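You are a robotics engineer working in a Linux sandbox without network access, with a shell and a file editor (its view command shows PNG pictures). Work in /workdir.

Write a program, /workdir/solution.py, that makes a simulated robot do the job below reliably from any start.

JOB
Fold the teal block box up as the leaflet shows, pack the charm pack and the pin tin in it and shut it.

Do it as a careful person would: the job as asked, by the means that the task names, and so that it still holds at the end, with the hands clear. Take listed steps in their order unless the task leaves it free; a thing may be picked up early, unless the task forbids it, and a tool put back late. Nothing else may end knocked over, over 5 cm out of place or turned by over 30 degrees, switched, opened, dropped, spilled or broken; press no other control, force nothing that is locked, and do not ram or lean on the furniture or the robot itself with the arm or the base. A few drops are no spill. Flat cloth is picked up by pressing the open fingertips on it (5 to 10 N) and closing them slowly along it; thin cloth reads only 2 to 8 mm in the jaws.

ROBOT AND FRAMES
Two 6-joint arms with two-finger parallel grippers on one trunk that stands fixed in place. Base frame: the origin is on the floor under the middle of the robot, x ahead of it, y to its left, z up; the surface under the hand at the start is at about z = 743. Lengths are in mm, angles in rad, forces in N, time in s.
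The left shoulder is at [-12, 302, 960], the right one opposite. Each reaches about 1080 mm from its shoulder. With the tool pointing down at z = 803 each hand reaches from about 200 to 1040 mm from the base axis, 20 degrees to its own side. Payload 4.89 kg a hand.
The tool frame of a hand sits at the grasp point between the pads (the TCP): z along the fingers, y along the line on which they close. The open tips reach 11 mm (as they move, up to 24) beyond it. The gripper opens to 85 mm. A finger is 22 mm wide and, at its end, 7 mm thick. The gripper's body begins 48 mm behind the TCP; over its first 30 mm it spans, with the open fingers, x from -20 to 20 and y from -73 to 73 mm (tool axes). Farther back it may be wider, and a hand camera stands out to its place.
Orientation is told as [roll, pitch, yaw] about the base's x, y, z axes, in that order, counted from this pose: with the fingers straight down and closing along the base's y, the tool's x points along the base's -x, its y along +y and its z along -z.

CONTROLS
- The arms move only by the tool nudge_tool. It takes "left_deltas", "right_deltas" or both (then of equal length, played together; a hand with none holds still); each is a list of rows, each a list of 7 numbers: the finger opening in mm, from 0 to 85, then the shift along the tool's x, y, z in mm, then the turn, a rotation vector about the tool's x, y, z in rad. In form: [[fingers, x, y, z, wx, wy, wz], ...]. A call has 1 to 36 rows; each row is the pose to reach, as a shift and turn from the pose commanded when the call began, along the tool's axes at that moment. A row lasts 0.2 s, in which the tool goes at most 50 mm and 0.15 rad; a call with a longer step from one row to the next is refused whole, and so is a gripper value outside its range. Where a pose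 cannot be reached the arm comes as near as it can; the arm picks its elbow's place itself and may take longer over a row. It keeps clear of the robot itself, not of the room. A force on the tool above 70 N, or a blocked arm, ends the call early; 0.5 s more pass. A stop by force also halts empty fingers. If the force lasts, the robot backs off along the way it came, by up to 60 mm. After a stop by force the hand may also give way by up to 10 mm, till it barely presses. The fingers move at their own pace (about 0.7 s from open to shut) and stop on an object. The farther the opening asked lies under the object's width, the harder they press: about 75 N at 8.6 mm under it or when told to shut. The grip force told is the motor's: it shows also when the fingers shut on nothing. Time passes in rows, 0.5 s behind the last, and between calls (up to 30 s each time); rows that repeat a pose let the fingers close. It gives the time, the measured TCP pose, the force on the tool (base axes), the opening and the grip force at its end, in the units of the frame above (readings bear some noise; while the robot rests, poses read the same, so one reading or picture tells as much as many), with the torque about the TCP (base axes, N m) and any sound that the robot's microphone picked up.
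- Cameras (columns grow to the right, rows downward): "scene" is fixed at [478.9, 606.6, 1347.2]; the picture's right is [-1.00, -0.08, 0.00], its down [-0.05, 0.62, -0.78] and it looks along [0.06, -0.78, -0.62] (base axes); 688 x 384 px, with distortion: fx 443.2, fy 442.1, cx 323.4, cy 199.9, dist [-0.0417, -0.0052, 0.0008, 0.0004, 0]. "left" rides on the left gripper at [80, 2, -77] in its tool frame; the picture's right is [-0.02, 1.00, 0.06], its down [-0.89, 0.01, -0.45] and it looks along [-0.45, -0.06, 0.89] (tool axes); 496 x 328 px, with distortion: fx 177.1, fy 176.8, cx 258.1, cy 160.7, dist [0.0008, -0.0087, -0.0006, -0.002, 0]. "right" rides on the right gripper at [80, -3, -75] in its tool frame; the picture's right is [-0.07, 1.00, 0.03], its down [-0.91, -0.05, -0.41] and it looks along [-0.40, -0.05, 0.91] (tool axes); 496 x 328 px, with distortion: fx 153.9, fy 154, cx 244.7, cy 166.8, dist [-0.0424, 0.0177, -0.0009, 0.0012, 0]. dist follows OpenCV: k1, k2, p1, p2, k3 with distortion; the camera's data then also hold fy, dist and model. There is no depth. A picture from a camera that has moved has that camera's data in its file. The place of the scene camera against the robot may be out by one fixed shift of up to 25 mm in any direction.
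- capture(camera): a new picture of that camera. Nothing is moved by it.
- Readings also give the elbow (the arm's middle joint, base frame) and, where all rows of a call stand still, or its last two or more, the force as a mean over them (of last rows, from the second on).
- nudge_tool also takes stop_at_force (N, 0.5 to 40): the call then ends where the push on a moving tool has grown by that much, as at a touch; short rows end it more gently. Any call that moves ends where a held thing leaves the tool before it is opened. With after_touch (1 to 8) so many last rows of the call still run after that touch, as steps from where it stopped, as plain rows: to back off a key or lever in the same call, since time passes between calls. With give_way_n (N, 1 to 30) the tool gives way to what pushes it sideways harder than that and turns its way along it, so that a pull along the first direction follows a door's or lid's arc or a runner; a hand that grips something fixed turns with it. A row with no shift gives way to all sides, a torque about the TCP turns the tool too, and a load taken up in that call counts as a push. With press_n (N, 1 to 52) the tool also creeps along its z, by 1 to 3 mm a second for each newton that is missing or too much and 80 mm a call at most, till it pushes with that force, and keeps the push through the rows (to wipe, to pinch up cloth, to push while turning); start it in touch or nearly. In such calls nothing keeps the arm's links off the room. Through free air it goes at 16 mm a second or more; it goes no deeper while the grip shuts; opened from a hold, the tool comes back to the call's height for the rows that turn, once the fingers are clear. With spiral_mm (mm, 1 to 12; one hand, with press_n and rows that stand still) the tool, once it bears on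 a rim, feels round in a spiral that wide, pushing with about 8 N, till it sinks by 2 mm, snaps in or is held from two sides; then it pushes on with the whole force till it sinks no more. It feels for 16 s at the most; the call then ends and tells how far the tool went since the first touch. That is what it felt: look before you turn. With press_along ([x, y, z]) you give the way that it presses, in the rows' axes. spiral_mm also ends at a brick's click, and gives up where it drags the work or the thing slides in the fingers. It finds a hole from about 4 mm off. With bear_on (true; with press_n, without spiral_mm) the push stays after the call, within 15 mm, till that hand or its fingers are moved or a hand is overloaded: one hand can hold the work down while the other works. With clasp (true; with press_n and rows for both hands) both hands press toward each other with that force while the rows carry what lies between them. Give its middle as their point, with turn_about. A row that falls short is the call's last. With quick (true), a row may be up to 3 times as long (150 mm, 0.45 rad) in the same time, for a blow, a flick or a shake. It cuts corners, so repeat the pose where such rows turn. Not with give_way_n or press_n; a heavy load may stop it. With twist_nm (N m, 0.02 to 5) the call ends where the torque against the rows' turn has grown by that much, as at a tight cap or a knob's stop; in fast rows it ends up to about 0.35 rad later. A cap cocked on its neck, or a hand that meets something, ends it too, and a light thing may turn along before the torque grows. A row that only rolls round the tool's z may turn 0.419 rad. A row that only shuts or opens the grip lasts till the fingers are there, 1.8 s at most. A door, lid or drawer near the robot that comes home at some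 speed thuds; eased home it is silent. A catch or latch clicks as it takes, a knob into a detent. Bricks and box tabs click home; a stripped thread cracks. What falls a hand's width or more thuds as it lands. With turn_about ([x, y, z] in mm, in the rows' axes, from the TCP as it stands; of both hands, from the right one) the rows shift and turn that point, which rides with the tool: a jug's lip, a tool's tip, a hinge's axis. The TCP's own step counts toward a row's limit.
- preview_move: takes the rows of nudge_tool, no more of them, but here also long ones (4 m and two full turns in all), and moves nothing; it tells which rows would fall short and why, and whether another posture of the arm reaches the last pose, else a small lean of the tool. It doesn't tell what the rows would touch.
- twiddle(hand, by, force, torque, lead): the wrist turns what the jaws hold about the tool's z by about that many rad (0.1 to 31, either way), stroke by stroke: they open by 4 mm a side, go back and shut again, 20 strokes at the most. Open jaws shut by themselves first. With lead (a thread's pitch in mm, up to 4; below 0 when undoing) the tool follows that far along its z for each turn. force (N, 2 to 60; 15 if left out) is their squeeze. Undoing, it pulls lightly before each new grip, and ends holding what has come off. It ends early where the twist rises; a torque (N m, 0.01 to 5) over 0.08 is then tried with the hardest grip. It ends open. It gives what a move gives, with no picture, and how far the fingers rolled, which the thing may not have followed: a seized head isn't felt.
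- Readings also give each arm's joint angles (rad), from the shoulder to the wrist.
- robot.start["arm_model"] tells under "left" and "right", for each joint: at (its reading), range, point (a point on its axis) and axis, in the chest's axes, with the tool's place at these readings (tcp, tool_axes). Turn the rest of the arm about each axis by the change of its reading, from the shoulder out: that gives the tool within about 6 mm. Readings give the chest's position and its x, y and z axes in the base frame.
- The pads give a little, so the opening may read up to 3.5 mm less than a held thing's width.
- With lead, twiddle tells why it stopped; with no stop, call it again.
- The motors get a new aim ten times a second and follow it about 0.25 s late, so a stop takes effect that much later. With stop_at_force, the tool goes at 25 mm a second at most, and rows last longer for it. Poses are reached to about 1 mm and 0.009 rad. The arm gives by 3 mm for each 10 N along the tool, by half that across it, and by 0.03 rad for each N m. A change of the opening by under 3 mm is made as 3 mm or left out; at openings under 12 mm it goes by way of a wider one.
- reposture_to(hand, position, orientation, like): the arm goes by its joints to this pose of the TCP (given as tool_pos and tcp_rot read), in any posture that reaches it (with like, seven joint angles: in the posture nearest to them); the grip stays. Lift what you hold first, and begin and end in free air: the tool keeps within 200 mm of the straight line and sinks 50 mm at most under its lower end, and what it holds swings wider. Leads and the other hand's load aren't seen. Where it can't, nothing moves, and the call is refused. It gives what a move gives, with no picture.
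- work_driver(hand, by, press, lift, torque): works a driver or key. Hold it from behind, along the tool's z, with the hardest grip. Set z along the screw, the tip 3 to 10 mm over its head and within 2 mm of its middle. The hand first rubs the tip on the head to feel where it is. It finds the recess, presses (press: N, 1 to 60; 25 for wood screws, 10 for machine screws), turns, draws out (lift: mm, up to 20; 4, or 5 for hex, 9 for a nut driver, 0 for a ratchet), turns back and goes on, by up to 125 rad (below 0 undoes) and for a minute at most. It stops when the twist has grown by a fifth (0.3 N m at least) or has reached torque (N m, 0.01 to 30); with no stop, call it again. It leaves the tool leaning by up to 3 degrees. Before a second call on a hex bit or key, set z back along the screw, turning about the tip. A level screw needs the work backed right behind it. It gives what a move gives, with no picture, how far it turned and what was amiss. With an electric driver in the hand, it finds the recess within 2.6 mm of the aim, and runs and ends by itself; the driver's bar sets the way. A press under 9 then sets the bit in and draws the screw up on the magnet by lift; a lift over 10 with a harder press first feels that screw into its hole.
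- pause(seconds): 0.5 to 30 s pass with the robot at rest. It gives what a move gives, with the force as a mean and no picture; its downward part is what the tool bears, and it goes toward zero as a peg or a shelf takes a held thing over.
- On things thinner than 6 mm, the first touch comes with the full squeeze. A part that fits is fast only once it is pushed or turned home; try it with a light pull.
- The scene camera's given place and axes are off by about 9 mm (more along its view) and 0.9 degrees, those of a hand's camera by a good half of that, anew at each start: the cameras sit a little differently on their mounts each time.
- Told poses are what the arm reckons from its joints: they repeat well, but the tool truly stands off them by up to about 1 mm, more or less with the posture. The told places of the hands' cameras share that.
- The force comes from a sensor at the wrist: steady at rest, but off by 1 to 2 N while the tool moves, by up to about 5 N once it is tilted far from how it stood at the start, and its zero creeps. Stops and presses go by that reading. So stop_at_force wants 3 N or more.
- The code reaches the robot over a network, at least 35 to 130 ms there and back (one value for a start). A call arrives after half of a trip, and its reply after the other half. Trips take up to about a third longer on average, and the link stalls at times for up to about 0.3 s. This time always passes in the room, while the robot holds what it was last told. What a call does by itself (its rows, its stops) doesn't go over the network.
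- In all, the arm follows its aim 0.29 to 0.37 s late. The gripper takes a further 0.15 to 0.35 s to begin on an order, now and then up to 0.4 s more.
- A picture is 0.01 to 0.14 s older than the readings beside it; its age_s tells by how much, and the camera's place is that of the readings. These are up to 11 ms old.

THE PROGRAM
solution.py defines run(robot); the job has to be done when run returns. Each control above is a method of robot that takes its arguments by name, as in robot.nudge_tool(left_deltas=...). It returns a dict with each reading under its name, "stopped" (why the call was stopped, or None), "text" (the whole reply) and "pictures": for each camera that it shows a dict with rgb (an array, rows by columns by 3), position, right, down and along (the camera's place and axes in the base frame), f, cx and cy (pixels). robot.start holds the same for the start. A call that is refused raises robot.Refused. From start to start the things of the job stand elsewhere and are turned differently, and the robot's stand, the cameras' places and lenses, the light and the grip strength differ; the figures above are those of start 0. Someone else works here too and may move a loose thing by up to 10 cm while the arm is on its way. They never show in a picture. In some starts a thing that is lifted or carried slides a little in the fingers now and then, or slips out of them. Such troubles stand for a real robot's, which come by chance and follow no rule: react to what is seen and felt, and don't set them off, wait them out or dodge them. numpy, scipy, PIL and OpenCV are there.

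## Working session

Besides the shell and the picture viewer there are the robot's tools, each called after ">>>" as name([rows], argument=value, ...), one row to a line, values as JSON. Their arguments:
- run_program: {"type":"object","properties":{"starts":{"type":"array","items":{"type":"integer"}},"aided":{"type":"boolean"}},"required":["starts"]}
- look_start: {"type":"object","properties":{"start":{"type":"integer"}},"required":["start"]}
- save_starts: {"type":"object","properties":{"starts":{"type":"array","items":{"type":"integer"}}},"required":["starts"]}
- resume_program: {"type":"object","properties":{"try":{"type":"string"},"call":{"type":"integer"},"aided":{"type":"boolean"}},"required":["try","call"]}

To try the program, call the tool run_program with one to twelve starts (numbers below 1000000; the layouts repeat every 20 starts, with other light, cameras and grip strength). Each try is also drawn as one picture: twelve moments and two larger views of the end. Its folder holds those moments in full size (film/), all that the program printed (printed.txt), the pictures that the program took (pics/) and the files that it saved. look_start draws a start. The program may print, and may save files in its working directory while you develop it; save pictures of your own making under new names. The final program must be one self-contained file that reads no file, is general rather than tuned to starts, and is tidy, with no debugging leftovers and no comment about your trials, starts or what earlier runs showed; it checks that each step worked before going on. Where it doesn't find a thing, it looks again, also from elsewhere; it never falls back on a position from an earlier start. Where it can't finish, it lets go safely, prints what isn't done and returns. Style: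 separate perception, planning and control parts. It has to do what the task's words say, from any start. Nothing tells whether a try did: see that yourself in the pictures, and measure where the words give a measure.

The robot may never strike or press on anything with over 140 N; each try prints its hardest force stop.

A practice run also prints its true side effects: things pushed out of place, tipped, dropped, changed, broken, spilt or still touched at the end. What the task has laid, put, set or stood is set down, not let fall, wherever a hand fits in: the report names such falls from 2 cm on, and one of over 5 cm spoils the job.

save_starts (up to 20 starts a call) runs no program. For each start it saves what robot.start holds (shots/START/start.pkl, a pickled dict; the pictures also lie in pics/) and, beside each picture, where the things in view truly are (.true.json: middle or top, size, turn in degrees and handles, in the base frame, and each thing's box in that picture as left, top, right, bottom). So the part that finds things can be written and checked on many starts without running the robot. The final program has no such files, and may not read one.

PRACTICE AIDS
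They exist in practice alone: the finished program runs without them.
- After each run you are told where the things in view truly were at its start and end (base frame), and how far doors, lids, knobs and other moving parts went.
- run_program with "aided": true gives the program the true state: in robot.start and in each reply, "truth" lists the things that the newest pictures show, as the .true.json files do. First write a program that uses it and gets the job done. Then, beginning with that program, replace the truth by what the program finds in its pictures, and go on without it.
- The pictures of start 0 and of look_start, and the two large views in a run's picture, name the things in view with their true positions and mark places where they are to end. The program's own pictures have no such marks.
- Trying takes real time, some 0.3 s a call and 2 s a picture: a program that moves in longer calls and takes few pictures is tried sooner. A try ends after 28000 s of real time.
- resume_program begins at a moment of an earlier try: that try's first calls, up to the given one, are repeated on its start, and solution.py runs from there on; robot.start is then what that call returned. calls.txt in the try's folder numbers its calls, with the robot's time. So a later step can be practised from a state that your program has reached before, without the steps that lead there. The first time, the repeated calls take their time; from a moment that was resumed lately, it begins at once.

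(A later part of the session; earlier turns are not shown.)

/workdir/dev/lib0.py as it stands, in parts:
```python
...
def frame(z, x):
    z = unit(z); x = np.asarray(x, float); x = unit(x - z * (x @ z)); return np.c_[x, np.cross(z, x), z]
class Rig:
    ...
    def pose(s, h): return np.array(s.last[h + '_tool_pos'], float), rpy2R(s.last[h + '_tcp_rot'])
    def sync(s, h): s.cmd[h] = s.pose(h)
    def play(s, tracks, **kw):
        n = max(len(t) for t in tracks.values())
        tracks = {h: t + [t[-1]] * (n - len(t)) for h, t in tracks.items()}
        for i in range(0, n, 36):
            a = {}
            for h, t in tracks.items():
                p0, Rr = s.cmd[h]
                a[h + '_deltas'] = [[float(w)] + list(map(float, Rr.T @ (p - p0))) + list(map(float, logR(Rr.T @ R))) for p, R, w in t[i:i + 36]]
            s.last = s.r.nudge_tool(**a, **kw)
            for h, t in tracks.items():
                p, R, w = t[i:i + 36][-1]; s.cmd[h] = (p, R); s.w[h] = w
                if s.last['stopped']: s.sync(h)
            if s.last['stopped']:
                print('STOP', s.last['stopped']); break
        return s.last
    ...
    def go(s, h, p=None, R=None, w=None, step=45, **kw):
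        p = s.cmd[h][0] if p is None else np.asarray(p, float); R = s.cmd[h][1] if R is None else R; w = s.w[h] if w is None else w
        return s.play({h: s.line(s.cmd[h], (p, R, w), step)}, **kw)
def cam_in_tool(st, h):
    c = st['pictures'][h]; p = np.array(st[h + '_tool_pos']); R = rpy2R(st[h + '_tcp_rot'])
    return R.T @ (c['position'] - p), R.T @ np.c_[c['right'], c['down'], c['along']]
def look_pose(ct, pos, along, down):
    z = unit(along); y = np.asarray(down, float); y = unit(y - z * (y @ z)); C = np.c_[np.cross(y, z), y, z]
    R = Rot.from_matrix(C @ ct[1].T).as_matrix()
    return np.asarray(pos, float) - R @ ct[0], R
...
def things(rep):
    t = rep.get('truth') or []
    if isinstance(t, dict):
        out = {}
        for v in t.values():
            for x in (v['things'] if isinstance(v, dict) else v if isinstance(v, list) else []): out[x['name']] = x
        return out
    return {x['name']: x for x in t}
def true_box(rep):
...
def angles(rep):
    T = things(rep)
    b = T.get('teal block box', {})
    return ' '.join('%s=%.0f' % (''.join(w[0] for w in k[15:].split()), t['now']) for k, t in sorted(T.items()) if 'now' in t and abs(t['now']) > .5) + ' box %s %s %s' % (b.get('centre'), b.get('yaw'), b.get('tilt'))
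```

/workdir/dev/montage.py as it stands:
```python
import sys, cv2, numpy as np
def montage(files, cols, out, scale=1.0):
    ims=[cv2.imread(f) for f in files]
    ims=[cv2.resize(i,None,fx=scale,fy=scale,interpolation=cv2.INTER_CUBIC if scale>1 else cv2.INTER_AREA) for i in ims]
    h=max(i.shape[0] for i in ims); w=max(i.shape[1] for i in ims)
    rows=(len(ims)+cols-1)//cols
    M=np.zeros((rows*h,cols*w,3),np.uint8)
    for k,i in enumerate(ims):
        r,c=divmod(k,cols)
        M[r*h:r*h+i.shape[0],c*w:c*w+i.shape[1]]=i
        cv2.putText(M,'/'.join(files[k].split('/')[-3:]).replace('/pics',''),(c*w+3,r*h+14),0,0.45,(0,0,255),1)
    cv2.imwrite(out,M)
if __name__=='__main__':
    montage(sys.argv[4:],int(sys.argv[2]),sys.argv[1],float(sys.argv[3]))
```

>>> run_program(starts=[2], aided=true)

```text
start 2: the program ran to its end; ended at 109 s after 47 calls; force stops 0; side effects: kit is still touched; picture: runs/003_start2/film.png
truly, at the start (base frame, mm): teal block box middle [627.0, 39.0, 746.0], turned 6.0 degrees; charm pack middle [602.0, -243.0, 754.0], turned -57.0 degrees; teal block box inside top [627.0, 41.0, 748.0], turned 6.0 degrees; pin tin middle [761.0, -264.0, 756.0], turned 27.0 degrees; teal block box left back ear middle [507.0, 139.0, 746.0], turned to 0.0 degrees (shut 90.0, open 0.0); teal block box back wall middle [614.0, 152.0, 746.0], turned to -0.0 degrees (shut 90.0, open 0.0); teal block box left side middle [520.0, 27.0, 746.0], turned to -0.0 degrees (shut 90.0, open 0.0); teal block box left lid wing middle [505.0, 252.0, 746.0], turned to 0.0 degrees (shut 90.0, open 0.0); teal block box lid middle [602.0, 259.0, 746.0], turned to 0.0 degrees (shut 90.0, open 0.0); purple-edged project board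 middle [629.0, 41.0, 740.0], turned -85.0 degrees; teal block box right back ear middle [722.0, 163.0, 746.0], turned to 0.0 degrees (shut 90.0, open 0.0); teal block box right lid wing middle [699.0, 274.0, 746.0], turned to 0.0 degrees (shut 90.0, open 0.0); teal block box right side middle [735.0, 52.0, 746.0], turned to -0.0 degrees (shut 90.0, open 0.0); teal block box left front ear middle [532.0, -84.0, 746.0], turned to -0.0 degrees (shut 90.0, open 0.0); teal block box lid flap middle [591.0, 362.0, 746.0], turned to 0.0 degrees (shut 90.0, open 0.0); teal block box front wall middle [640.0, -73.0, 746.0], turned to -0.0 degrees (shut 90.0, open 0.0)
truly, at the end (base frame, mm): teal block box middle [632.0, 41.0, 746.0], turned 7.0 degrees; charm pack middle [602.0, -243.0, 754.0], turned -57.0 degrees; teal block box inside top [632.0, 42.0, 748.0], turned 7.0 degrees; pin tin middle [761.0, -264.0, 756.0], turned 27.0 degrees; teal block box back wall middle [618.0, 153.0, 746.0], turned to -0.0 degrees (shut 90.0, open 0.0); teal block box left side middle [525.0, 27.0, 746.0], turned to -0.0 degrees (shut 90.0, open 0.0); purple-edged project board middle [629.0, 41.0, 740.0], turned -85.0 degrees; teal block box right back ear middle [725.0, 166.0, 746.0], turned to -0.0 degrees (shut 90.0, open 0.0); teal block box left front ear middle [539.0, -85.0, 746.0], turned to 0.0 degrees (shut 90.0, open 0.0); teal block box right side middle [739.0, 54.0, 746.0], turned to -0.0 degrees (shut 90.0, open 0.0); teal block box left back ear middle [511.0, 139.0, 746.0], turned to 0.0 degrees (shut 90.0, open 0.0); teal block box lid middle [604.0, 260.0, 746.0], turned to 0.0 degrees (shut 90.0, open 0.0); teal block box right lid wing middle [700.0, 276.0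, 746.0], turned to 0.0 degrees (shut 90.0, open 0.0); teal block box front wall middle [646.0, -72.0, 746.0], turned to -0.0 degrees (shut 90.0, open 0.0); teal block box wall top middle [650.0, -101.0, 746.0], turned to 0.0 degrees (shut 90.0, open 0.0); teal block box left lid wing middle [507.0, 251.0, 746.0], turned to 0.0 degrees (shut 90.0, open 0.0)
truly, parts that move: teal block box left back ear turns from 90 (shut) to 0 (open) degrees: 0 at the start, 0 to 0 on the way, 0 at the end; teal block box back wall turns from 90 (shut) to 0 (open) degrees: -0 at the start, -0 to -0 on the way, -0 at the end; teal block box left side turns from 90 (shut) to 0 (open) degrees: -0 at the start, -0 to -0 on the way, -0 at the end; teal block box left lid wing turns from 90 (shut) to 0 (open) degrees: 0 at the start, 0 to 0 on the way, 0 at the end; teal block box lid turns from 90 (shut) to 0 (open) degrees: 0 at the start, 0 to 0 on the way, 0 at the end; teal block box right back ear turns from 90 (shut) to 0 (open) degrees: 0 at the start, 0 to 0 on the way, -0 at the end; teal block box right lid wing turns from 90 (shut) to 0 (open) degrees: 0 at the start, 0 to 0 on the way, 0 at the end; teal block box right side turns from 90 (shut) to 0 (open) degrees: -0 at the start, -0 to -0 on the way, -0 at the end
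  box [627.0, 39.0, 746.0] 6.0 0 t 15.0
up tip [-152.7  -39.6   -0.7] F [-0.7 -0.1  0.2] Fl [1.7 0.1 0.7]  box [627.0, 39.0, 746.0] 6.0 0 t 15.9
edge tip [-140.1  -39.7    0. ] F [-0.7 -0.3 -1.1] Fl [1.8 0.4 0.7]  box [632.0, 41.0, 746.0] 7.0 0 t 21.0
lift tip [-139.1  -39.7    3.8] F [ 0.1  0.3 -0.8] Fl [1.9 0.3 0.5]  box [632.0, 41.0, 746.0] 7.0 0 t 22.2
lift tip [-139.1  -39.6    7.6] F [-0.1  0.1 -0.7] Fl [ 2.  -0.   0.7]  box [632.0, 41.0, 746.0] 7.0 0 t 23.3
lift tip [-136.7  -40.1   16.3] F [ 0.2 -0.3 -0.9] Fl [1.8 0.1 0.5]  box [632.0, 41.0, 746.0] 7.0 0 t 24.6
lift tip [-133.1  -39.8   23.9] F [-0.7  0.1 -1.1] Fl [1.6 0.2 0.5]  box [632.0, 41.0, 746.0] 7.0 0 t 25.9
lift tip [-127.9  -40.2   30.5] F [-0.6  0.5 -0.7] Fl [1.8 0.1 0.8]  box [632.0, 41.0, 746.0] 7.0 0 t 27.2
lift tip [-121.7  -40.3   36.5] F [ 0.1  0.4 -0.9] Fl [1.7 0.1 0.6]  box [632.0, 41.0, 746.0] 7.0 0 t 28.5
 box [632.0, 41.0, 746.0] 7.0 0
push 70 tip [-112.   -39.3   26.8] F [ 0.1  0.3 -0.6] Fl [1.6 0.2 0.9]  box [632.0, 41.0, 746.0] 7.0 0 t 29.9
 box [632.0, 41.0, 746.0] 7.0 0
free tip [-150.2  -40.1   25.1] F [ 0.2  0.7 -0.6] Fl [ 1.6 -0.1  0.5]  box [632.0, 41.0, 746.0] 7.0 0 t 31.5
 box [632.0, 41.0, 746.0] 7.0 0
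 box [632.0, 41.0, 746.0] 7.0 0
push 90 tip [-94.1 -39.8  26.5] F [-0.3  0.4 -1. ] Fl [ 1.7 -0.1  0.9]  box [632.0, 41.0, 746.0] 7.0 0 t 45.2
 box [632.0, 41.0, 746.0] 7.0 0
free tip [-150.   -40.2   25. ] F [ 0.1  0.9 -0.4] Fl [1.7 0.2 0.7]  box [632.0, 41.0, 746.0] 7.0 0 t 47.2
 box [632.0, 41.0, 746.0] 7.0 0
 box [632.0, 41.0, 746.0] 7.0 0
push 110 tip [-85.  -39.7  27.1] F [-0.3 -0.3 -0.6] Fl [1.8 0.1 0.6]  box [632.0, 41.0, 746.0] 7.0 0 t 61.4
 box [632.0, 41.0, 746.0] 7.0 0
free tip [-149.8  -40.1   25. ] F [ 0.1  0.6 -0.7] Fl [ 1.8 -0.   0.2]  box [632.0, 41.0, 746.0] 7.0 0 t 63.5
 box [632.0, 41.0, 746.0] 7.0 0
 box [632.0, 41.0, 746.0] 7.0 0
push 130 tip [-72.6 -40.   27. ] F [-0.3  0.5 -0.9] Fl [ 1.9 -0.   0.5]  box [632.0, 41.0, 746.0] 7.0 0 t 78.1
 box [632.0, 41.0, 746.0] 7.0 0
free tip [-150.2  -40.4   25.3] F [-0.   0.5 -0.2] Fl [ 2.4 -0.1  0.6]  box [632.0, 41.0, 746.0] 7.0 0 t 80.4
 box [632.0, 41.0, 746.0] 7.0 0
 box [632.0, 41.0, 746.0] 7.0 0
push 150 tip [-59.5 -39.7  21.8] F [ 0.1  0.7 -0.8] Fl [1.8 0.2 0.6]  box [632.0, 41.0, 746.0] 7.0 0 t 95.7
 box [632.0, 41.0, 746.0] 7.0 0
free tip [-150.2  -40.1   20.4] F [ 0.1  0.1 -0.8] Fl [1.9 0.1 0.7]  box [632.0, 41.0, 746.0] 7.0 0 t 98.5
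 box [632.0, 41.0, 746.0] 7.0 0
 box [632.0, 41.0, 746.0] 7.0 0
```

```bash
cd /workdir; head -32 runs/003_start2/printed.txt; ls runs/003_start2/pics | head -12;  python3 dev/montage.py dev/m1.png 2 1.2 runs/003_start2/film/03*.png runs/003_start2/pics/00[89]_*.png runs/003_start2/pics/01[01]_*.png
```

```text
[627.1  39.4 745. ] <class 'list'>
STOP stopped in row 13 (left hand): the force on the tool changed by as much as was asked; the commanded pose now lies on the row's line, as far along as the tool got
hold tip [29.9 64.9  8.2] F [ 1.5 -0.1  2.1] Fl [ 1.5 -0.1  2.1]  box [627.0, 39.0, 746.0] 6.0 0 t 7.3
time_s: 7.3
left_tool_pos: [647.9, 121.6, 772.4]
left_tcp_rot: [0.0, -0.644, -1.457]
left_force: [1.5, 0.1, 2.1]
left_wrist_torque: [0.0, 0.19, -0.13]
left_width: 0.0
left_grip_force: 64.7
left_joint angles: [0.035, 0.689, 0.0, 1.895, 2.695, 0.935, -1.386]
left_elbow: [330.0, 403.1, 1288.0]
right_tool_pos: [579.7, -410.9, 1019.4]
right_tcp_rot: [0.0, 0.002, -0.002]
right_force: [-0.2, 0.1, -0.1]
right_wrist_torque: [-0.02, -0.03, -0.01]
right_width: 85.2
right_grip_force: 0.0
right_joint angles: [-0.243, 0.072, 0.0, 1.817, 1.887, 1.571, -0.243]
right_elbow: [91.0, -420.0, 1384.0]
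left joints allow a turn about the tool's z of: [1.571, -4.363]
chest position: [-0.0, 0.1, 960.1]
chest axes: [[1.0, 0.0, 0.0], [0.0, 1.0, 0.0], [0.0, 0.0, 1.0]]
stopped in row 13 (left hand): the force on the tool changed by as much as was asked; the commanded pose now lies on the row's line, as far along as the tool got
above tip [-153.4  -39.5   10.2] F [ 0.3 -0.1 -0.4] Fl [1.3 0.2 2. ]  box [627.0, 39.0, 746.0] 6.0 0 t 11.7
STOP stopped in row 14 (right hand): the force on the tool changed by as much as was asked; the commanded pose now lies on the row's line, as far along as the tool got
touch tip [-153.6  -39.8   -0.9] F [ 0.3  0.4 -0.5] Fl [1.6 0.3 0.7]  box [627.0, 39.0, 746.0] 6.0 0 t 15.0
up tip [-152.7  -39.6   -0.7] F [-0.7 -0.1  0.2] Fl [1.7 0.1 0.7]  box [627.0, 39.0, 746.0] 6.0 0 t 15.9
edge tip [-140.1  -39.7    0. ] F [-0.7 -0.3 -1.1] Fl [1.8 0.4 0.7]  box [632.0, 41.0, 746.0] 7.0 0 t 21.0
lift tip [-139.1  -39.7    3.8] F [ 0.1  0.3 -0.8] Fl [1.9 0.3 0.5]  box [632.0, 41.0, 746.0] 7.0 0 t 22.2
lift tip [-139.1  -39.6    7.6] F [-0.1  0.1 -0.7] Fl [ 2.  -0.   0.7]  box [632.0, 41.0, 746.0] 7.0 0 t 23.3
lift tip [-136.7  -40.1   16.3] F [ 0.2 -0.3 -0.9] Fl [1.8 0.1 0.5]  box [632.0, 41.0, 746.0] 7.0 0 t 24.6
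000_left.json
000_left.png
000_right.json
000_right.png
000_scene.json
000_scene.png
012_right.json
012_right.png
013_left.json
013_left.png
021_left.json
021_left.png[ WARN:0@0.015] global loadsave.cpp:275 findDecoder imread_('runs/003_start2/pics/00[89]_*.png'): can't open/read file: check file path/integrity
[ WARN:0@0.015] global loadsave.cpp:275 findDecoder imread_('runs/003_start2/pics/01[01]_*.png'): can't open/read file: check file path/integrity
Traceback (most recent call last):
  File "/workdir/dev/montage.py", line 14, in <module>
    montage(sys.argv[4:],int(sys.argv[2]),sys.argv[1],float(sys.argv[3]))
    ~~~~~~~^^^^^^^^^^^^^^^^^^^^^^^^^^^^^^^^^^^^^^^^^^^^^^^^^^^^^^^^^^^^^^
  File "/workdir/dev/montage.py", line 4, in montage
    ims=[cv2.resize(i,None,fx=scale,fy=scale,interpolation=cv2.INTER_CUBIC if scale>1 else cv2.INTER_AREA) for i in ims]
         ~~~~~~~~~~^^^^^^^^^^^^^^^^^^^^^^^^^^^^^^^^^^^^^^^^^^^^^^^^^^^^^^^^^^^^^^^^^^^^^^^^^^^^^^^^^^^^^^^
cv2.error: OpenCV(4.12.0) /io/opencv/modules/imgproc/src/resize.cpp:4208: error: (-215:Assertion failed) !ssize.empty() in function 'resize'
```

View /workdir/dev/m1.png

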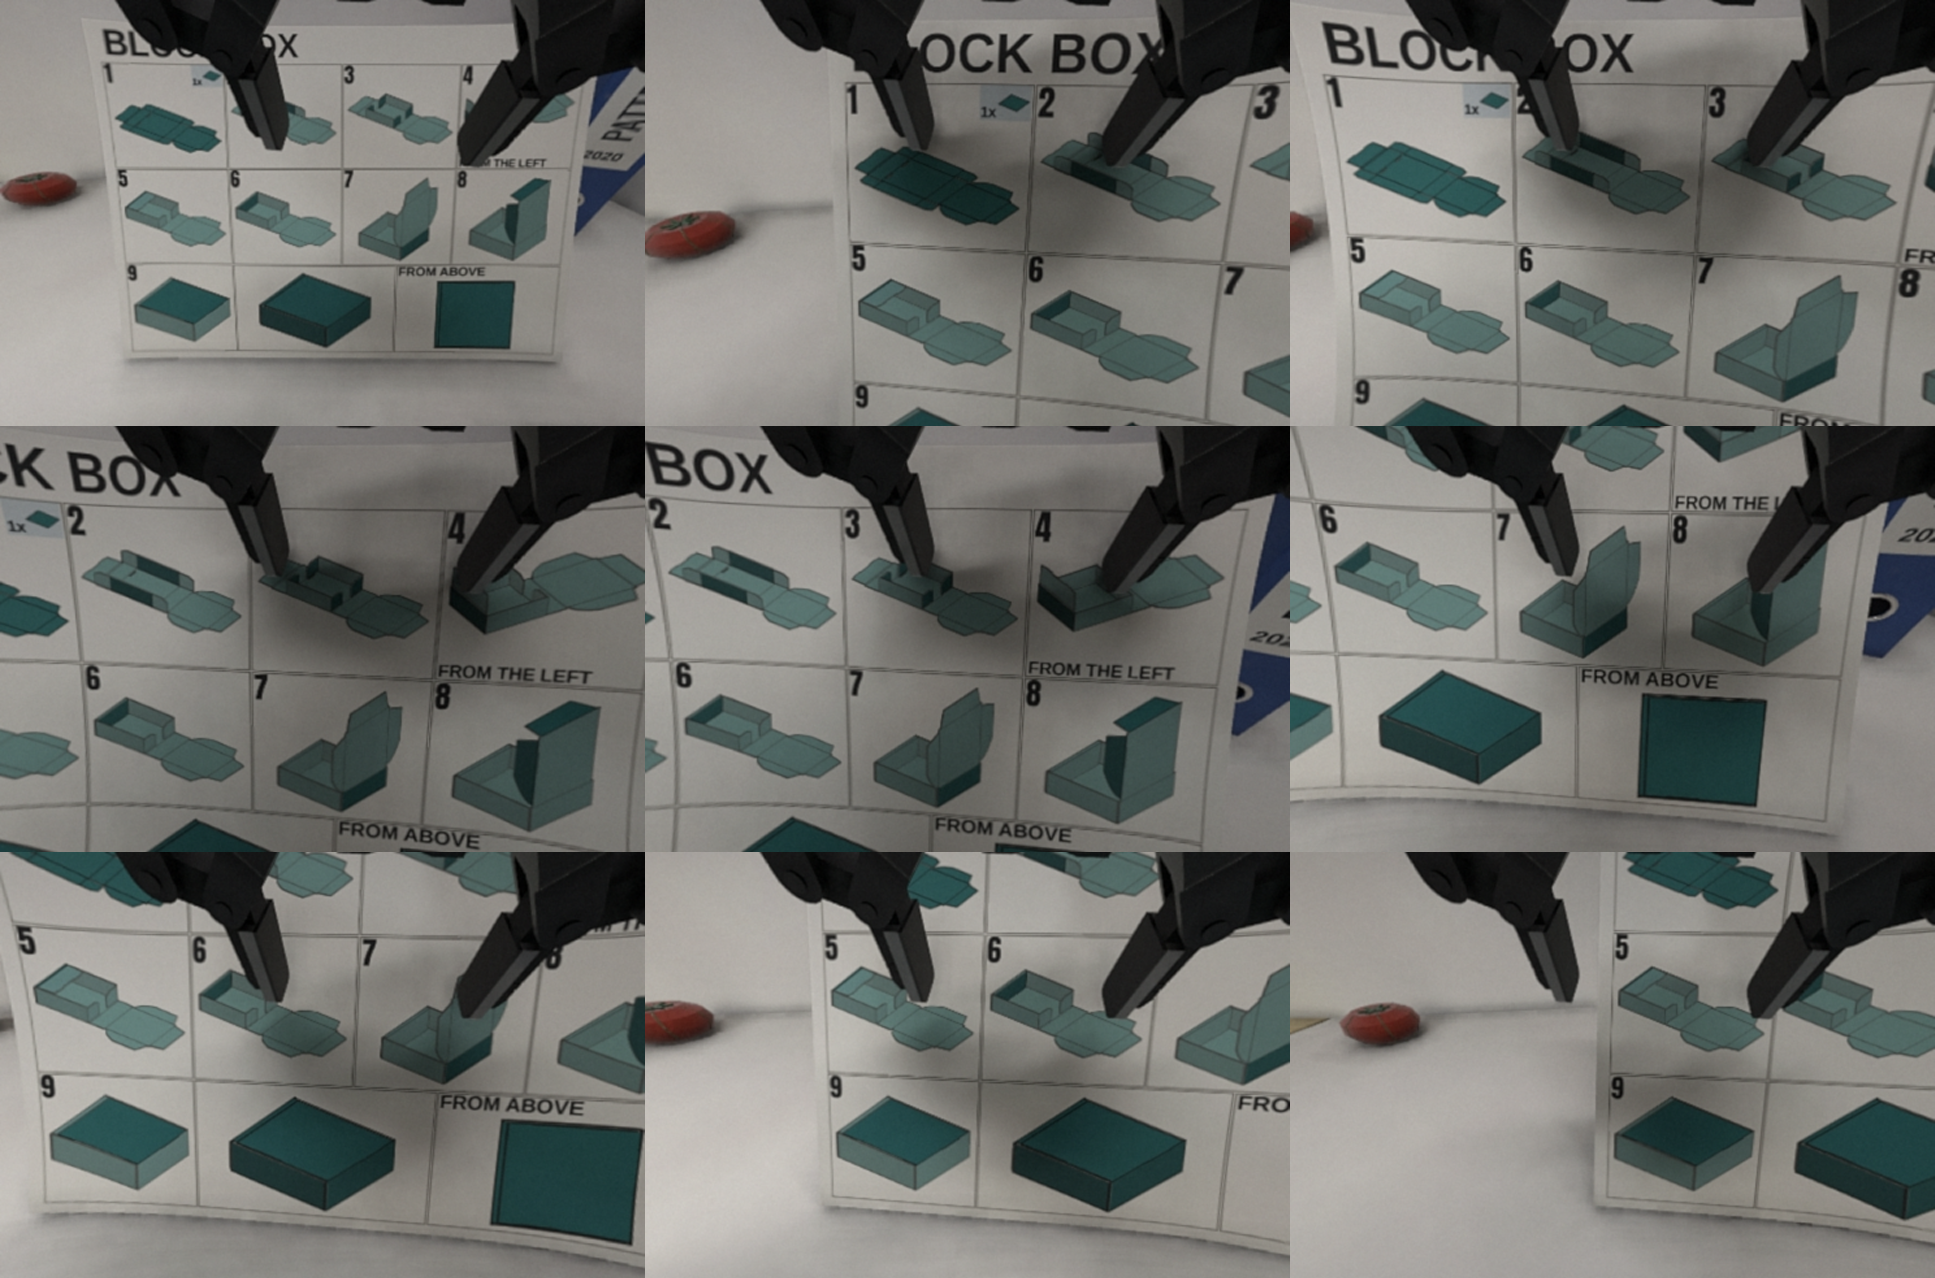

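```bash
cd /workdir && sed -i "s/print('STOP', s.last\['stopped'\])/print('STOP', s.last['stopped'][:75])/" dev/lib0.py && cat > dev/e2.py <<'EOF'
def run(robot):
    g = Rig(robot)
    o, B = true_box(robot.start)
    W = lambda u, v, z: o + B @ np.array([u, v, z], float)
    def rep(tag, h):
        p, R = g.pose(h); print(tag, B.T @ (p + R[:, 2] * 24 - o), 'F', B.T @ np.array(g.last['right_force']), 'Fl', B.T @ np.array(g.last['left_force']), angles(g.last), 't', g.last['time_s'])
    RL = B @ frame([0, -.6, -.8], [0, 1, 0])
    RR = B @ frame([0, 0, -1], [-1, 0, 0])
    g.go('left', W(30, 25, 60) - RL[:, 2] * 24, RL, 0)
    g.go('left', W(30, 25, 12) - RL[:, 2] * 24, RL, 0)
    g.play({'left': [g.cmd['left'] + (0,)] * 5}, press_n=25, press_along=list(RL.T @ [0, 0, -1.]), bear_on=True); rep('hold', 'left')
    print(g.last['text'].split('\n')[-3:])
    T = lambda u, v, z: W(u, v, z + 24)
    V = 25
    g.go('right', T(-156, V, 150), RR, 0)
    g.go('right', T(-153, V, 5), RR, 0); rep('above', 'right')
    g.go('right', T(-153, V, -5), step=1, stop_at_force=3); rep('touch', 'right')
    p = B.T @ (g.pose('right')[0] - o); z0 = p[2] - 24 + 0.3 * g.last['right_force'][2]
    g.go('right', T(-153, V, z0 + .3)); rep('up', 'right')
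    g.go('right', T(-140, V, z0 + .3), step=.6, stop_at_force=4); rep('edge', 'right')
    u0 = (B.T @ (g.pose('right')[0] - o))[0] + 2
    g.go('right', T(u0, V, z0 + .3)); rep('edge', 'right')
    robot.capture(camera='right'); robot.capture(camera='left')
    for a in (5, 10, 20, 30, 40, 50):
        a = np.radians(a)
        g.go('right', T(u0 + 53.5 * (1 - np.cos(a)) - 1.5 * np.sin(a), V, z0 + .5 + 53.5 * np.sin(a) * .9), step=3); rep('lift', 'right')
    if things(g.last)['teal block box left side']['now'] < 5: return
    for a in (70, 90, 110, 130, 150):
        h = 25 if a < 140 else 20
        u = -81.5 - 11 - 1.5 - (h / np.tan(np.radians(a)) if a >= 90 else 53 * np.cos(np.radians(a)))
        g.go('right', T(u, V, h + 1.5), step=10, stop_at_force=15); rep('push %d' % a, 'right')
        g.go('right', T(-150, V, h), step=20); rep('free', 'right')
        if a in (90, 150): r = robot.pause(seconds=8); print(angles(r))
    r = robot.capture(camera='left')
EOF
cat dev/lib0.py dev/e2.py > solution.py
```

```text
(no output)
```

>>> run_program(starts=[2], aided=true)

```text
start 2: the program ran to its end; ended at 28 s after 17 calls; force stops 0; side effects: kit is still touched; picture: runs/004_start2/film.png
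truly, at the start (base frame, mm): teal block box middle [627.0, 39.0, 746.0], turned 6.0 degrees; charm pack middle [602.0, -243.0, 754.0], turned -57.0 degrees; teal block box inside top [627.0, 41.0, 748.0], turned 6.0 degrees; pin tin middle [761.0, -264.0, 756.0], turned 27.0 degrees; teal block box left back ear middle [507.0, 139.0, 746.0], turned to 0.0 degrees (shut 90.0, open 0.0); teal block box back wall middle [614.0, 152.0, 746.0], turned to -0.0 degrees (shut 90.0, open 0.0); teal block box left side middle [520.0, 27.0, 746.0], turned to -0.0 degrees (shut 90.0, open 0.0); teal block box left lid wing middle [505.0, 252.0, 746.0], turned to 0.0 degrees (shut 90.0, open 0.0); teal block box lid middle [602.0, 259.0, 746.0], turned to 0.0 degrees (shut 90.0, open 0.0); purple-edged project board middle [629.0, 41.0, 740.0], turned -85.0 degrees; teal block box right back ear middle [722.0, 163.0, 746.0], turned to 0.0 degrees (shut 90.0, open 0.0); teal block box right lid wing middle [699.0, 274.0, 746.0], turned to 0.0 degrees (shut 90.0, open 0.0); teal block box right side middle [735.0, 52.0, 746.0], turned to -0.0 degrees (shut 90.0, open 0.0); teal block box left front ear middle [532.0, -84.0, 746.0], turned to -0.0 degrees (shut 90.0, open 0.0); teal block box lid flap middle [591.0, 362.0, 746.0], turned to 0.0 degrees (shut 90.0, open 0.0); teal block box front wall middle [640.0, -73.0, 746.0], turned to -0.0 degrees (shut 90.0, open 0.0)
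truly, at the end (base frame, mm): teal block box middle [628.0, 40.0, 746.0], turned 6.0 degrees; charm pack middle [602.0, -243.0, 754.0], turned -57.0 degrees; teal block box inside top [628.0, 41.0, 748.0], turned 6.0 degrees; pin tin middle [761.0, -264.0, 756.0], turned 27.0 degrees; purple-edged project board middle [629.0, 41.0, 740.0], turned -85.0 degrees; teal block box left side middle [520.0, 28.0, 746.0], turned to 0.7 degrees (shut 90.0, open 0.0); teal block box back wall middle [615.0, 152.0, 746.0], turned to 0.0 degrees (shut 90.0, open 0.0); teal block box right side middle [735.0, 52.0, 746.0], turned to 0.0 degrees (shut 90.0, open 0.0); teal block box left back ear middle [508.0, 139.0, 746.0], turned to 0.0 degrees (shut 90.0, open 0.0); teal block box right back ear middle [723.0, 163.0, 746.0], turned to 0.0 degrees (shut 90.0, open 0.0); teal block box left front ear middle [533.0, -84.0, 746.0], turned to 0.0 degrees (shut 90.0, open 0.0); teal block box front wall middle [640.0, -73.0, 746.0], turned to -0.0 degrees (shut 90.0, open 0.0); teal block box right front ear middle [748.0, -60.0, 746.0], turned to -0.0 degrees (shut 90.0, open 0.0); teal block box lid middle [603.0, 259.0, 746.0], turned to -0.0 degrees (shut 90.0, open 0.0); teal block box wall top middle [644.0, -103.0, 746.0], turned to -0.0 degrees (shut 90.0, open 0.0); teal block box right lid wing middle [700.0, 274.0, 746.0], turned to 0.0 degrees (shut 90.0, open 0.0)
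truly, parts that move: teal block box left back ear turns from 90 (shut) to 0 (open) degrees: 0 at the start, 0 to 0 on the way, 0 at the end; teal block box back wall turns from 90 (shut) to 0 (open) degrees: -0 at the start, -0 to -0 on the way, 0 at the end; teal block box left side turns from 90 (shut) to 0 (open) degrees: -0 at the start, -0 to 2.5 on the way, 0.7 at the end; teal block box left lid wing turns from 90 (shut) to 0 (open) degrees: 0 at the start, 0 to 0 on the way, 0 at the end; teal block box lid turns from 90 (shut) to 0 (open) degrees: 0 at the start, 0 to 0 on the way, -0 at the end; teal block box right back ear turns from 90 (shut) to 0 (open) degrees: 0 at the start, 0 to 0 on the way, 0 at the end; teal block box right lid wing turns from 90 (shut) to 0 (open) degrees: 0 at the start, 0 to 0 on the way, 0 at the end; teal block box right side turns from 90 (shut) to 0 (open) degrees: -0 at the start, -0 to -0 on the way, 0 at the end
hold [29.5 25.   7.8] F [ 0.  -0.5 -0.2] Fl [-3.3  0.6 24.7]  box [627.0, 39.0, 746.0] 6.0 0 t 6.1
["left joints allow a turn about the tool's z of: [1.745, -4.363]", 'chest position: [-0.7, -0.0, 959.9]', 'chest axes: [[1.0, 0.0, 0.0006], [0.0, 1.0, 0.0001], [-0.0006, -0.0001, 1.0]]']
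above [-153.7   25.5    5.7] F [-0.4 -0.1 -0.4] Fl [-2.6  0.4 24.3]  box [627.0, 40.0, 746.0] 6.0 0 t 12.4
STOP stopped in row 9 (right hand): the force on the tool changed by as much as 
touch [-153.9   24.9   -0.7] F [-0.2  0.4 -0.1] Fl [-2.5  0.3 24.5]  box [627.0, 40.0, 746.0] 6.0 0 t 14.7
up [-153.4   25.3   -0.3] F [-0.3  0.3  0.2] Fl [-2.5  0.3 24.5]  box [627.0, 40.0, 746.0] 6.0 0 t 15.6
STOP stopped in row 17 (right hand): the force on the tool changed by as much as
edge [-144.8   25.4    0.1] F [-0.9  0.  -0.4] Fl [-2.   0.1 24. ]  box [628.0, 40.0, 746.0] 6.0 0 t 19.6
edge [-144.6   25.6   -0.2] F [-6.2  0.7  2.4] Fl [-1.7  0.1 24. ]  box [628.0, 40.0, 746.0] 6.0 0 t 20.5
lift [-144.5   25.4    2.3] F [-4.1  1.5 -1.7] Fl [-1.5  0.3 24.1] ls=2 box [628.0, 40.0, 746.0] 6.0 0 t 21.7
lift [-142.1   23.8    7.3] F [-0.1  0.1  0.1] Fl [-1.4 -0.2 24.3] ls=1 box [628.0, 40.0, 746.0] 6.0 0 t 22.8
lift [-139.7   24.8   16. ] F [-0.2 -0.2 -0.5] Fl [-1.7 -0.1 24.2] ls=1 box [628.0, 40.0, 746.0] 6.0 0 t 24.1
lift [-136.4   24.9   23.3] F [-0.1  0.5 -0.9] Fl [-1.3 -0.2 24. ] ls=1 box [628.0, 40.0, 746.0] 6.0 0 t 25.4
lift [-130.9   24.8   30.1] F [-0.2  0.2 -0.8] Fl [-1.4  0.1 24.1] ls=1 box [628.0, 40.0, 746.0] 6.0 0 t 26.8
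lift [-124.6   24.7   35.7] F [-0.2  0.5 -1. ] Fl [-1.3 -0.2 24.1] ls=1 box [628.0, 40.0, 746.0] 6.0 0 t 28.1
```

```bash
cd /workdir; head -12 runs/004_start2/printed.txt; ls runs/004_start2/pics/*.png
```

```text
hold [29.5 25.   7.8] F [ 0.  -0.5 -0.2] Fl [-3.3  0.6 24.7]  box [627.0, 39.0, 746.0] 6.0 0 t 6.1
["left joints allow a turn about the tool's z of: [1.745, -4.363]", 'chest position: [-0.7, -0.0, 959.9]', 'chest axes: [[1.0, 0.0, 0.0006], [0.0, 1.0, 0.0001], [-0.0006, -0.0001, 1.0]]']
above [-153.7   25.5    5.7] F [-0.4 -0.1 -0.4] Fl [-2.6  0.4 24.3]  box [627.0, 40.0, 746.0] 6.0 0 t 12.4
STOP stopped in row 9 (right hand): the force on the tool changed by as much as 
touch [-153.9   24.9   -0.7] F [-0.2  0.4 -0.1] Fl [-2.5  0.3 24.5]  box [627.0, 40.0, 746.0] 6.0 0 t 14.7
up [-153.4   25.3   -0.3] F [-0.3  0.3  0.2] Fl [-2.5  0.3 24.5]  box [627.0, 40.0, 746.0] 6.0 0 t 15.6
STOP stopped in row 17 (right hand): the force on the tool changed by as much as
edge [-144.8   25.4    0.1] F [-0.9  0.  -0.4] Fl [-2.   0.1 24. ]  box [628.0, 40.0, 746.0] 6.0 0 t 19.6
edge [-144.6   25.6   -0.2] F [-6.2  0.7  2.4] Fl [-1.7  0.1 24. ]  box [628.0, 40.0, 746.0] 6.0 0 t 20.5
lift [-144.5   25.4    2.3] F [-4.1  1.5 -1.7] Fl [-1.5  0.3 24.1] ls=2 box [628.0, 40.0, 746.0] 6.0 0 t 21.7
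lift [-142.1   23.8    7.3] F [-0.1  0.1  0.1] Fl [-1.4 -0.2 24.3] ls=1 box [628.0, 40.0, 746.0] 6.0 0 t 22.8
lift [-139.7   24.8   16. ] F [-0.2 -0.2 -0.5] Fl [-1.7 -0.1 24.2] ls=1 box [628.0, 40.0, 746.0] 6.0 0 t 24.1
runs/004_start2/pics/000_left.png
runs/004_start2/pics/000_right.png
runs/004_start2/pics/000_scene.png
runs/004_start2/pics/013_right.png
runs/004_start2/pics/014_left.png
```

```bash
cd /workdir && python3 dev/montage.py dev/m1.png 2 1.6 runs/004_start2/pics/013_right.png runs/004_start2/pics/014_left.png && cat > dev/e3.py <<'EOF'
def run(robot):
    g = Rig(robot)
    o, B = true_box(robot.start)
    W = lambda u, v, z: o + B @ np.array([u, v, z], float)
    def rep(tag, h='right'):
        p, R = g.pose(h); print(tag, B.T @ (p + R[:, 2] * 24 - o), 'F', B.T @ np.array(g.last['right_force']), angles(g.last))
    RL = B @ frame([0, -.6, -.8], [0, 1, 0])
    t = np.radians(30)
    RR = B @ frame([np.sin(t), 0, -np.cos(t)], [0, -1, 0])
    g.go('left', W(0, 45, 60) - RL[:, 2] * 24, RL, 0)
    g.go('left', W(0, 45, 12) - RL[:, 2] * 24, RL, 0)
    g.play({'left': [g.cmd['left'] + (0,)] * 5}, press_n=25, press_along=list(RL.T @ [0, 0, -1.]), bear_on=True)
    lead = RR @ np.array([0, 7 * np.sign(RR[2, 1]), 24.])
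    T = lambda u, v, z: W(u, v, z) - lead
    V = 0
    g.go('right', T(-156, V, 150), RR, 0)
    g.go('right', T(-145, V, -1)); g.go('right', T(-124, V, -1), step=4); rep('under')
    def P(a, r=42):
        a = np.radians(a); return T(-81.5 - r * np.cos(a) - 1.5 * np.sin(a), V, 1.5 + r * np.sin(a) - 1.5 * np.cos(a))
    def arc(a0, a1):
        n = int(abs(a1 - a0) / 8) + 1
        g.play({'right': [(P(a), RR, 0) for a in np.linspace(a0, a1, n + 1)[1:]] + [(P(a1), RR, 0)] * 3}); rep('a %d' % a1)
    seq = [0, 3, 6, 10, 20, 0, 30, 45, 0, 60, 90, 75, 60, 10, 90, 110, 20, 130, 20, 150, 20]
    for a0, a1 in zip(seq, seq[1:]): arc(a0, a1)
    r = robot.pause(seconds=15); print(angles(r))
    r = robot.capture(camera='left')
EOF
cat dev/lib0.py dev/e3.py > solution.py
```

```text
(no output)
```

View /workdir/dev/m1.png

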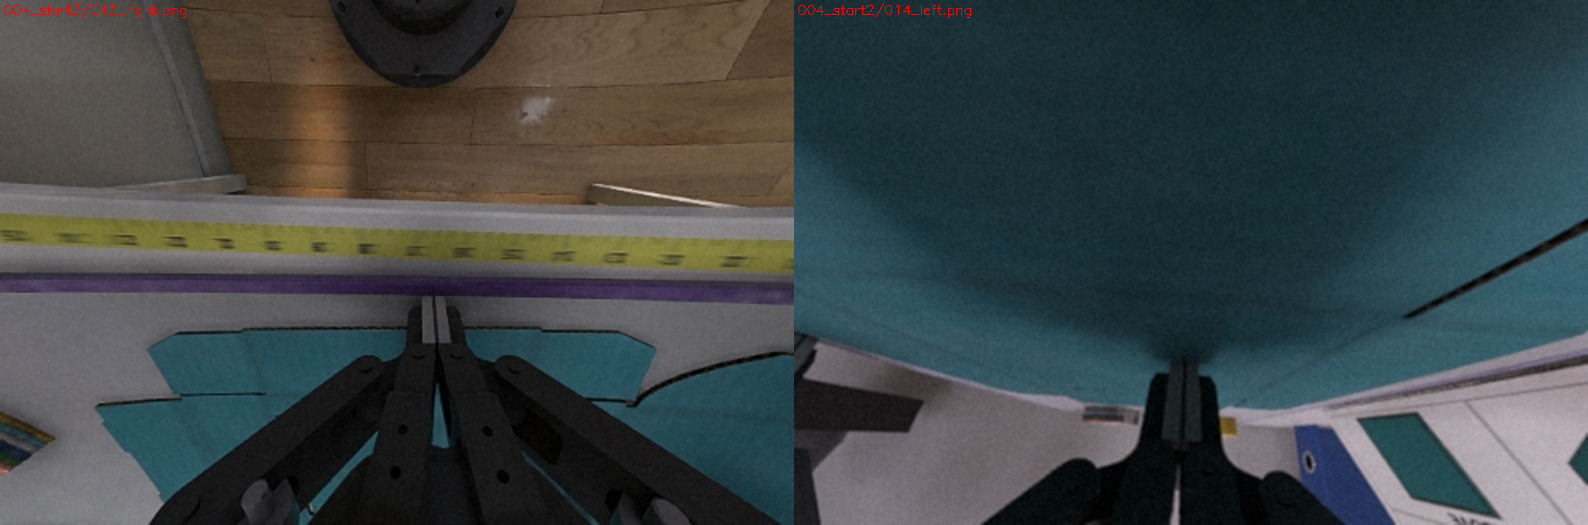

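>>> run_program(starts=[14], aided=true)

```text
start 14: the program ran to its end; ended at 81 s after 28 calls; force stops 0; side effects: kit is still touched; picture: runs/005_start14/film.png
truly, at the start (base frame, mm): teal block box middle [426.0, -60.0, 759.0], turned 1.0 degrees; charm pack middle [429.0, -353.0, 769.0], turned 68.0 degrees; teal block box inside top [426.0, -58.0, 761.0], turned 1.0 degrees; pin tin middle [521.0, -287.0, 770.0], turned -135.0 degrees; teal block box right back ear middle [531.0, 55.0, 759.0], turned to 0.0 degrees (shut 90.0, open 0.0); teal block box inner wall middle [430.0, -232.0, 759.0], turned to 0.0 degrees (shut 90.0, open 0.0); teal block box right side middle [534.0, -57.0, 759.0], turned to -0.0 degrees (shut 90.0, open 0.0); teal block box right lid wing middle [518.0, 167.0, 759.0], turned to 0.0 degrees (shut 90.0, open 0.0); purple-edged project board middle [489.0, -42.0, 753.0], turned -86.0 degrees; teal block box back wall middle [423.0, 54.0, 759.0], turned to -0.0 degrees (shut 90.0, open 0.0); teal block box wall top middle [429.0, -203.0, 759.0], turned to -0.0 degrees (shut 90.0, open 0.0); teal block box lid middle [421.0, 162.0, 759.0], turned to 0.0 degrees (shut 90.0, open 0.0); teal block box right front ear middle [536.0, -170.0, 759.0], turned to -0.0 degrees (shut 90.0, open 0.0); teal block box front wall middle [428.0, -173.0, 759.0], turned to -0.0 degrees (shut 90.0, open 0.0); block box leaflet middle [823.0, -93.0, 882.0], turned -86.0 degrees; teal block box left back ear middle [315.0, 51.0, 759.0], turned to 0.0 degrees (shut 90.0, open 0.0)
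truly, at the end (base frame, mm): teal block box middle [430.0, -59.0, 759.0], turned 2.0 degrees; teal block box inside top [430.0, -57.0, 761.0], turned 2.0 degrees; pin tin middle [521.0, -287.0, 770.0], turned -135.0 degrees; teal block box left side middle [341.0, -63.0, 785.0], turned to 74.2 degrees (shut 90.0, open 0.0); teal block box back wall middle [425.0, 54.0, 759.0], turned to 0.0 degrees (shut 90.0, open 0.0); purple-edged project board middle [489.0, -42.0, 753.0], turned -86.0 degrees; teal block box left back ear middle [336.0, 50.0, 785.0], turned to -1.1 degrees (shut 90.0, open 0.0); teal block box right back ear middle [533.0, 58.0, 760.0], turned to 0.0 degrees (shut 90.0, open 0.0); teal block box right side middle [538.0, -54.0, 759.0], turned to 0.0 degrees (shut 90.0, open 0.0); teal block box left front ear middle [345.0, -175.0, 785.0], turned to -1.1 degrees (shut 90.0, open 0.0); teal block box lid middle [421.0, 162.0, 759.0], turned to -0.0 degrees (shut 90.0, open 0.0); teal block box front wall middle [434.0, -172.0, 759.0], turned to -0.0 degrees (shut 90.0, open 0.0); teal block box left lid wing middle [323.0, 162.0, 759.0], turned to 0.0 degrees (shut 90.0, open 0.0); teal block box right lid wing middle [518.0, 170.0, 759.0], turned to 0.0 degrees (shut 90.0, open 0.0); teal block box wall top middle [435.0, -202.0, 759.0], turned to 0.0 degrees (shut 90.0, open 0.0); teal block box right front ear middle [542.0, -167.0, 759.0], turned to 0.0 degrees (shut 90.0, open 0.0)
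truly, parts that move: teal block box right back ear turns from 90 (shut) to 0 (open) degrees: 0 at the start, 0 to 0 on the way, 0 at the end; teal block box inner wall turns from 90 (shut) to 0 (open) degrees: 0 at the start, 0 to 0 on the way, -0 at the end; teal block box right side turns from 90 (shut) to 0 (open) degrees: -0 at the start, -0 to -0 on the way, 0 at the end; teal block box right lid wing turns from 90 (shut) to 0 (open) degrees: 0 at the start, 0 to 0 on the way, 0 at the end; teal block box back wall turns from 90 (shut) to 0 (open) degrees: -0 at the start, -0 to -0 on the way, 0 at the end; teal block box wall top turns from 90 (shut) to 0 (open) degrees: -0 at the start, -0 to -0 on the way, 0 at the end; teal block box lid turns from 90 (shut) to 0 (open) degrees: 0 at the start, 0 to 0 on the way, -0 at the end; teal block box right front ear turns from 90 (shut) to 0 (open) degrees: -0 at the start, -0 to -0 on the way, 0 at the end
under [-133.6   -0.8   -4.7] F [-12.1  -3.7  -0.2] ls=1 box [429.0, -59.0, 759.0] 2.0 0
a 3 [-133.    -0.7   -2.2] F [-11.7  -3.9  -0.2] ls=4 box [430.0, -59.0, 759.0] 2.0 0
a 6 [-132.5   -0.9    0.3] F [-11.8  -3.6  -0.9] ls=7 box [430.0, -59.0, 759.0] 2.0 0
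a 10 [-132.1   -0.8    3. ] F [-8.1 -3.7 -1.5] ls=10 box [430.0, -59.0, 759.0] 2.0 0
a 20 [-130.2   -0.8   10. ] F [-7.9 -3.8 -1.9] ls=18 box [430.0, -59.0, 759.0] 2.0 0
a 0 [-132.8   -0.5   -3.1] F [-9.5 -2.5  2.4] ls=3 box [430.0, -59.0, 759.0] 2.0 0
a 30 [-126.9   -0.5   17.1] F [-7.9 -4.  -1. ] ls=27 box [430.0, -59.0, 759.0] 2.0 0
a 45 [-120.6   -0.6   27.1] F [-9.  -2.5  1.5] ls=39 box [430.0, -59.0, 759.0] 2.0 0
a 0 [-132.8   -0.5   -2. ] F [-10.7  -2.7   4.1] ls=5 box [431.0, -59.0, 759.0] 2.0 0
a 60 [-112.    -0.    34.4] F [-6.3 -2.3  1.6] ls=52 box [431.0, -59.0, 759.0] 2.0 0
a 90 [-90.4   0.4  44.1] F [-5.5 -2.1 11. ] ls=80 box [431.0, -59.0, 759.0] 2.0 0
a 75 [-100.7    0.2   40.9] F [-4.2 -2.7  7. ] ls=68 box [431.0, -59.0, 759.0] 2.0 0
a 60 [-110.3    0.1   35.4] F [-2.9 -1.4  3.5] ls=56 box [431.0, -59.0, 759.0] 2.0 0
a 10 [-132.     0.     5.8] F [-9.9 -1.8  4.4] ls=14 box [431.0, -59.0, 759.0] 2.0 0
a 90 [-90.    0.9  44.2] F [-6.   0.2 10.2] ls=80 box [431.0, -59.0, 759.0] 2.0 0
a 110 [-74.1   0.9  42.7] F [-1.4 -0.6 11.7] ls=101 box [431.0, -59.0, 759.0] 2.0 0
a 20 [-127.5    0.2   11.1] F [ 0.8 -0.7  0.7] ls=52 box [430.0, -59.0, 759.0] 2.0 0
a 130 [-61.8   0.1  32.5] F [-2.4  1.   3.6] ls=121 box [430.0, -59.0, 759.0] 2.0 0
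a 20 [-127.6   -0.1   11. ] F [ 0.2 -1.   0.6] ls=62 box [430.0, -59.0, 759.0] 2.0 0
a 150 [-52.5   0.1  23.9] F [-3.8 -1.3  8.7] lbe=-10 lfe=-10 ls=140 box [430.0, -59.0, 759.0] 2.0 0
a 20 [-127.4   -0.1   11.5] F [ 0.9 -1.   1.1] lbe=-1 lfe=-1 ls=74 box [430.0, -59.0, 759.0] 2.0 0
lbe=-1 lfe=-1 ls=74 box [430.0, -59.0, 759.0] 2.0 0
```

```bash
cd /workdir
cat > dev/e4.py <<'EOF'
def run(robot):
    g = Rig(robot)
    o, B = true_box(robot.start)
    W = lambda u, v, z: o + B @ np.array([u, v, z], float)
    def rep(tag, h='left'):
        p, R = g.pose(h); print(tag, B.T @ (p + R[:, 2] * 24 - o), 'F', B.T @ np.array(g.last[h + '_force']), angles(g.last))
    ct = cam_in_tool(robot.start, 'left')
    shots = []
    def shot(c='left'):
        r = robot.capture(camera=c); shots.append((r['pictures'][c], {k: v for k, v in g.last.items() if k not in ('pictures',)}))
    if abs(o[0] - 627) < 3:
        for u, v in ((-30, -120), (-30, 100), (-30, 260)):
            p, R = look_pose(ct, W(u, v, 150), B @ [0.1, 0, -1], B @ [1, 0, 0]); g.go('left', p, R); shot()
        p, R = look_pose(ct, W(-50, 60, 260), B @ [0, -1, -.45], B @ [0, -.45, 1]); g.go('left', p + [0, 0, 0], R)
        g.go('right', W(-50, -150, 130), B @ frame([0, 0, -1], [-1, 0, 0]), 0); shot()
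        g.go('right', None, B @ frame([0, 0, -1], [0, -1, 0]), 0); shot()
        g.go('right', None, None, 85); shot()
        pickle.dump((shots, o, B), open('shots.pkl', 'wb'))
    RL = B @ frame([0, 0, -1], [0, 1, 0])
    T = lambda u, v, z: W(u, v, z + 24)
    V = 240
    g.go('left', T(-140, V, 150), RL, 0)
    RH = B @ frame([-.3, .45, -.8], [0, -1, 0])
    g.go('right', W(35, V, 100) - RH[:, 2] * 24, RH, 0)
    g.go('right', W(35, V, 12) - RH[:, 2] * 24, RH, 0)
    g.play({'right': [g.cmd['right'] + (0,)] * 5}, press_n=35, press_along=list(RH.T @ [0, 0, -1.]), bear_on=True); rep('hold', 'right')
    g.go('left', T(-136, V, 4))
    g.go('left', T(-136, V, -5), step=1, stop_at_force=3); rep('touch')
    z0 = (B.T @ (g.pose('left')[0] - o))[2] - 24
    g.go('left', T(-134, V, z0 + .3))
    push = dict(press_n=12, press_along=list(RL.T @ B @ [1., 0, 0]))
    g.play({'left': [g.cmd['left'] + (0,)] * 5}, **push); rep('edge'); print(g.last['text'].split('\n')[-1])
    g.sync('left')
    p = g.cmd['left'][0]
    g.play({'left': [(p, RL, 0)] * 3 + [(p + B @ [44 * (1 - np.cos(a)), 0, 44 * np.sin(a)], RL, 0) for a in np.radians([2, 4, 7, 10, 14, 18, 23, 28, 34, 40])]}, **push); rep('lift')
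    g.sync('left')
    robot.capture(camera='left')
    def P(a, r=38):
        a = np.radians(a); return T(-77 - 7 - r * np.cos(a) - 1.5 * np.sin(a), V, z0 + 1.5 + r * np.sin(a) - 1.5 * np.cos(a))
    def arc(a0, a1):
        n = int(abs(a1 - a0) / 8) + 1
        g.play({'left': [(P(a), RL, 0) for a in np.linspace(a0, a1, n + 1)[1:]] + [(P(a1), RL, 0)] * 2}); rep('a %d' % a1)
    g.go('left', P(90), step=4); rep('90')
    seq = [90, 120, 150, 60, 165, 60, 172, 180, 60]
    for a0, a1 in zip(seq, seq[1:]): arc(a0, a1)
EOF
cat dev/lib0.py dev/e4.py > solution.py
```

```text
(no output)
```

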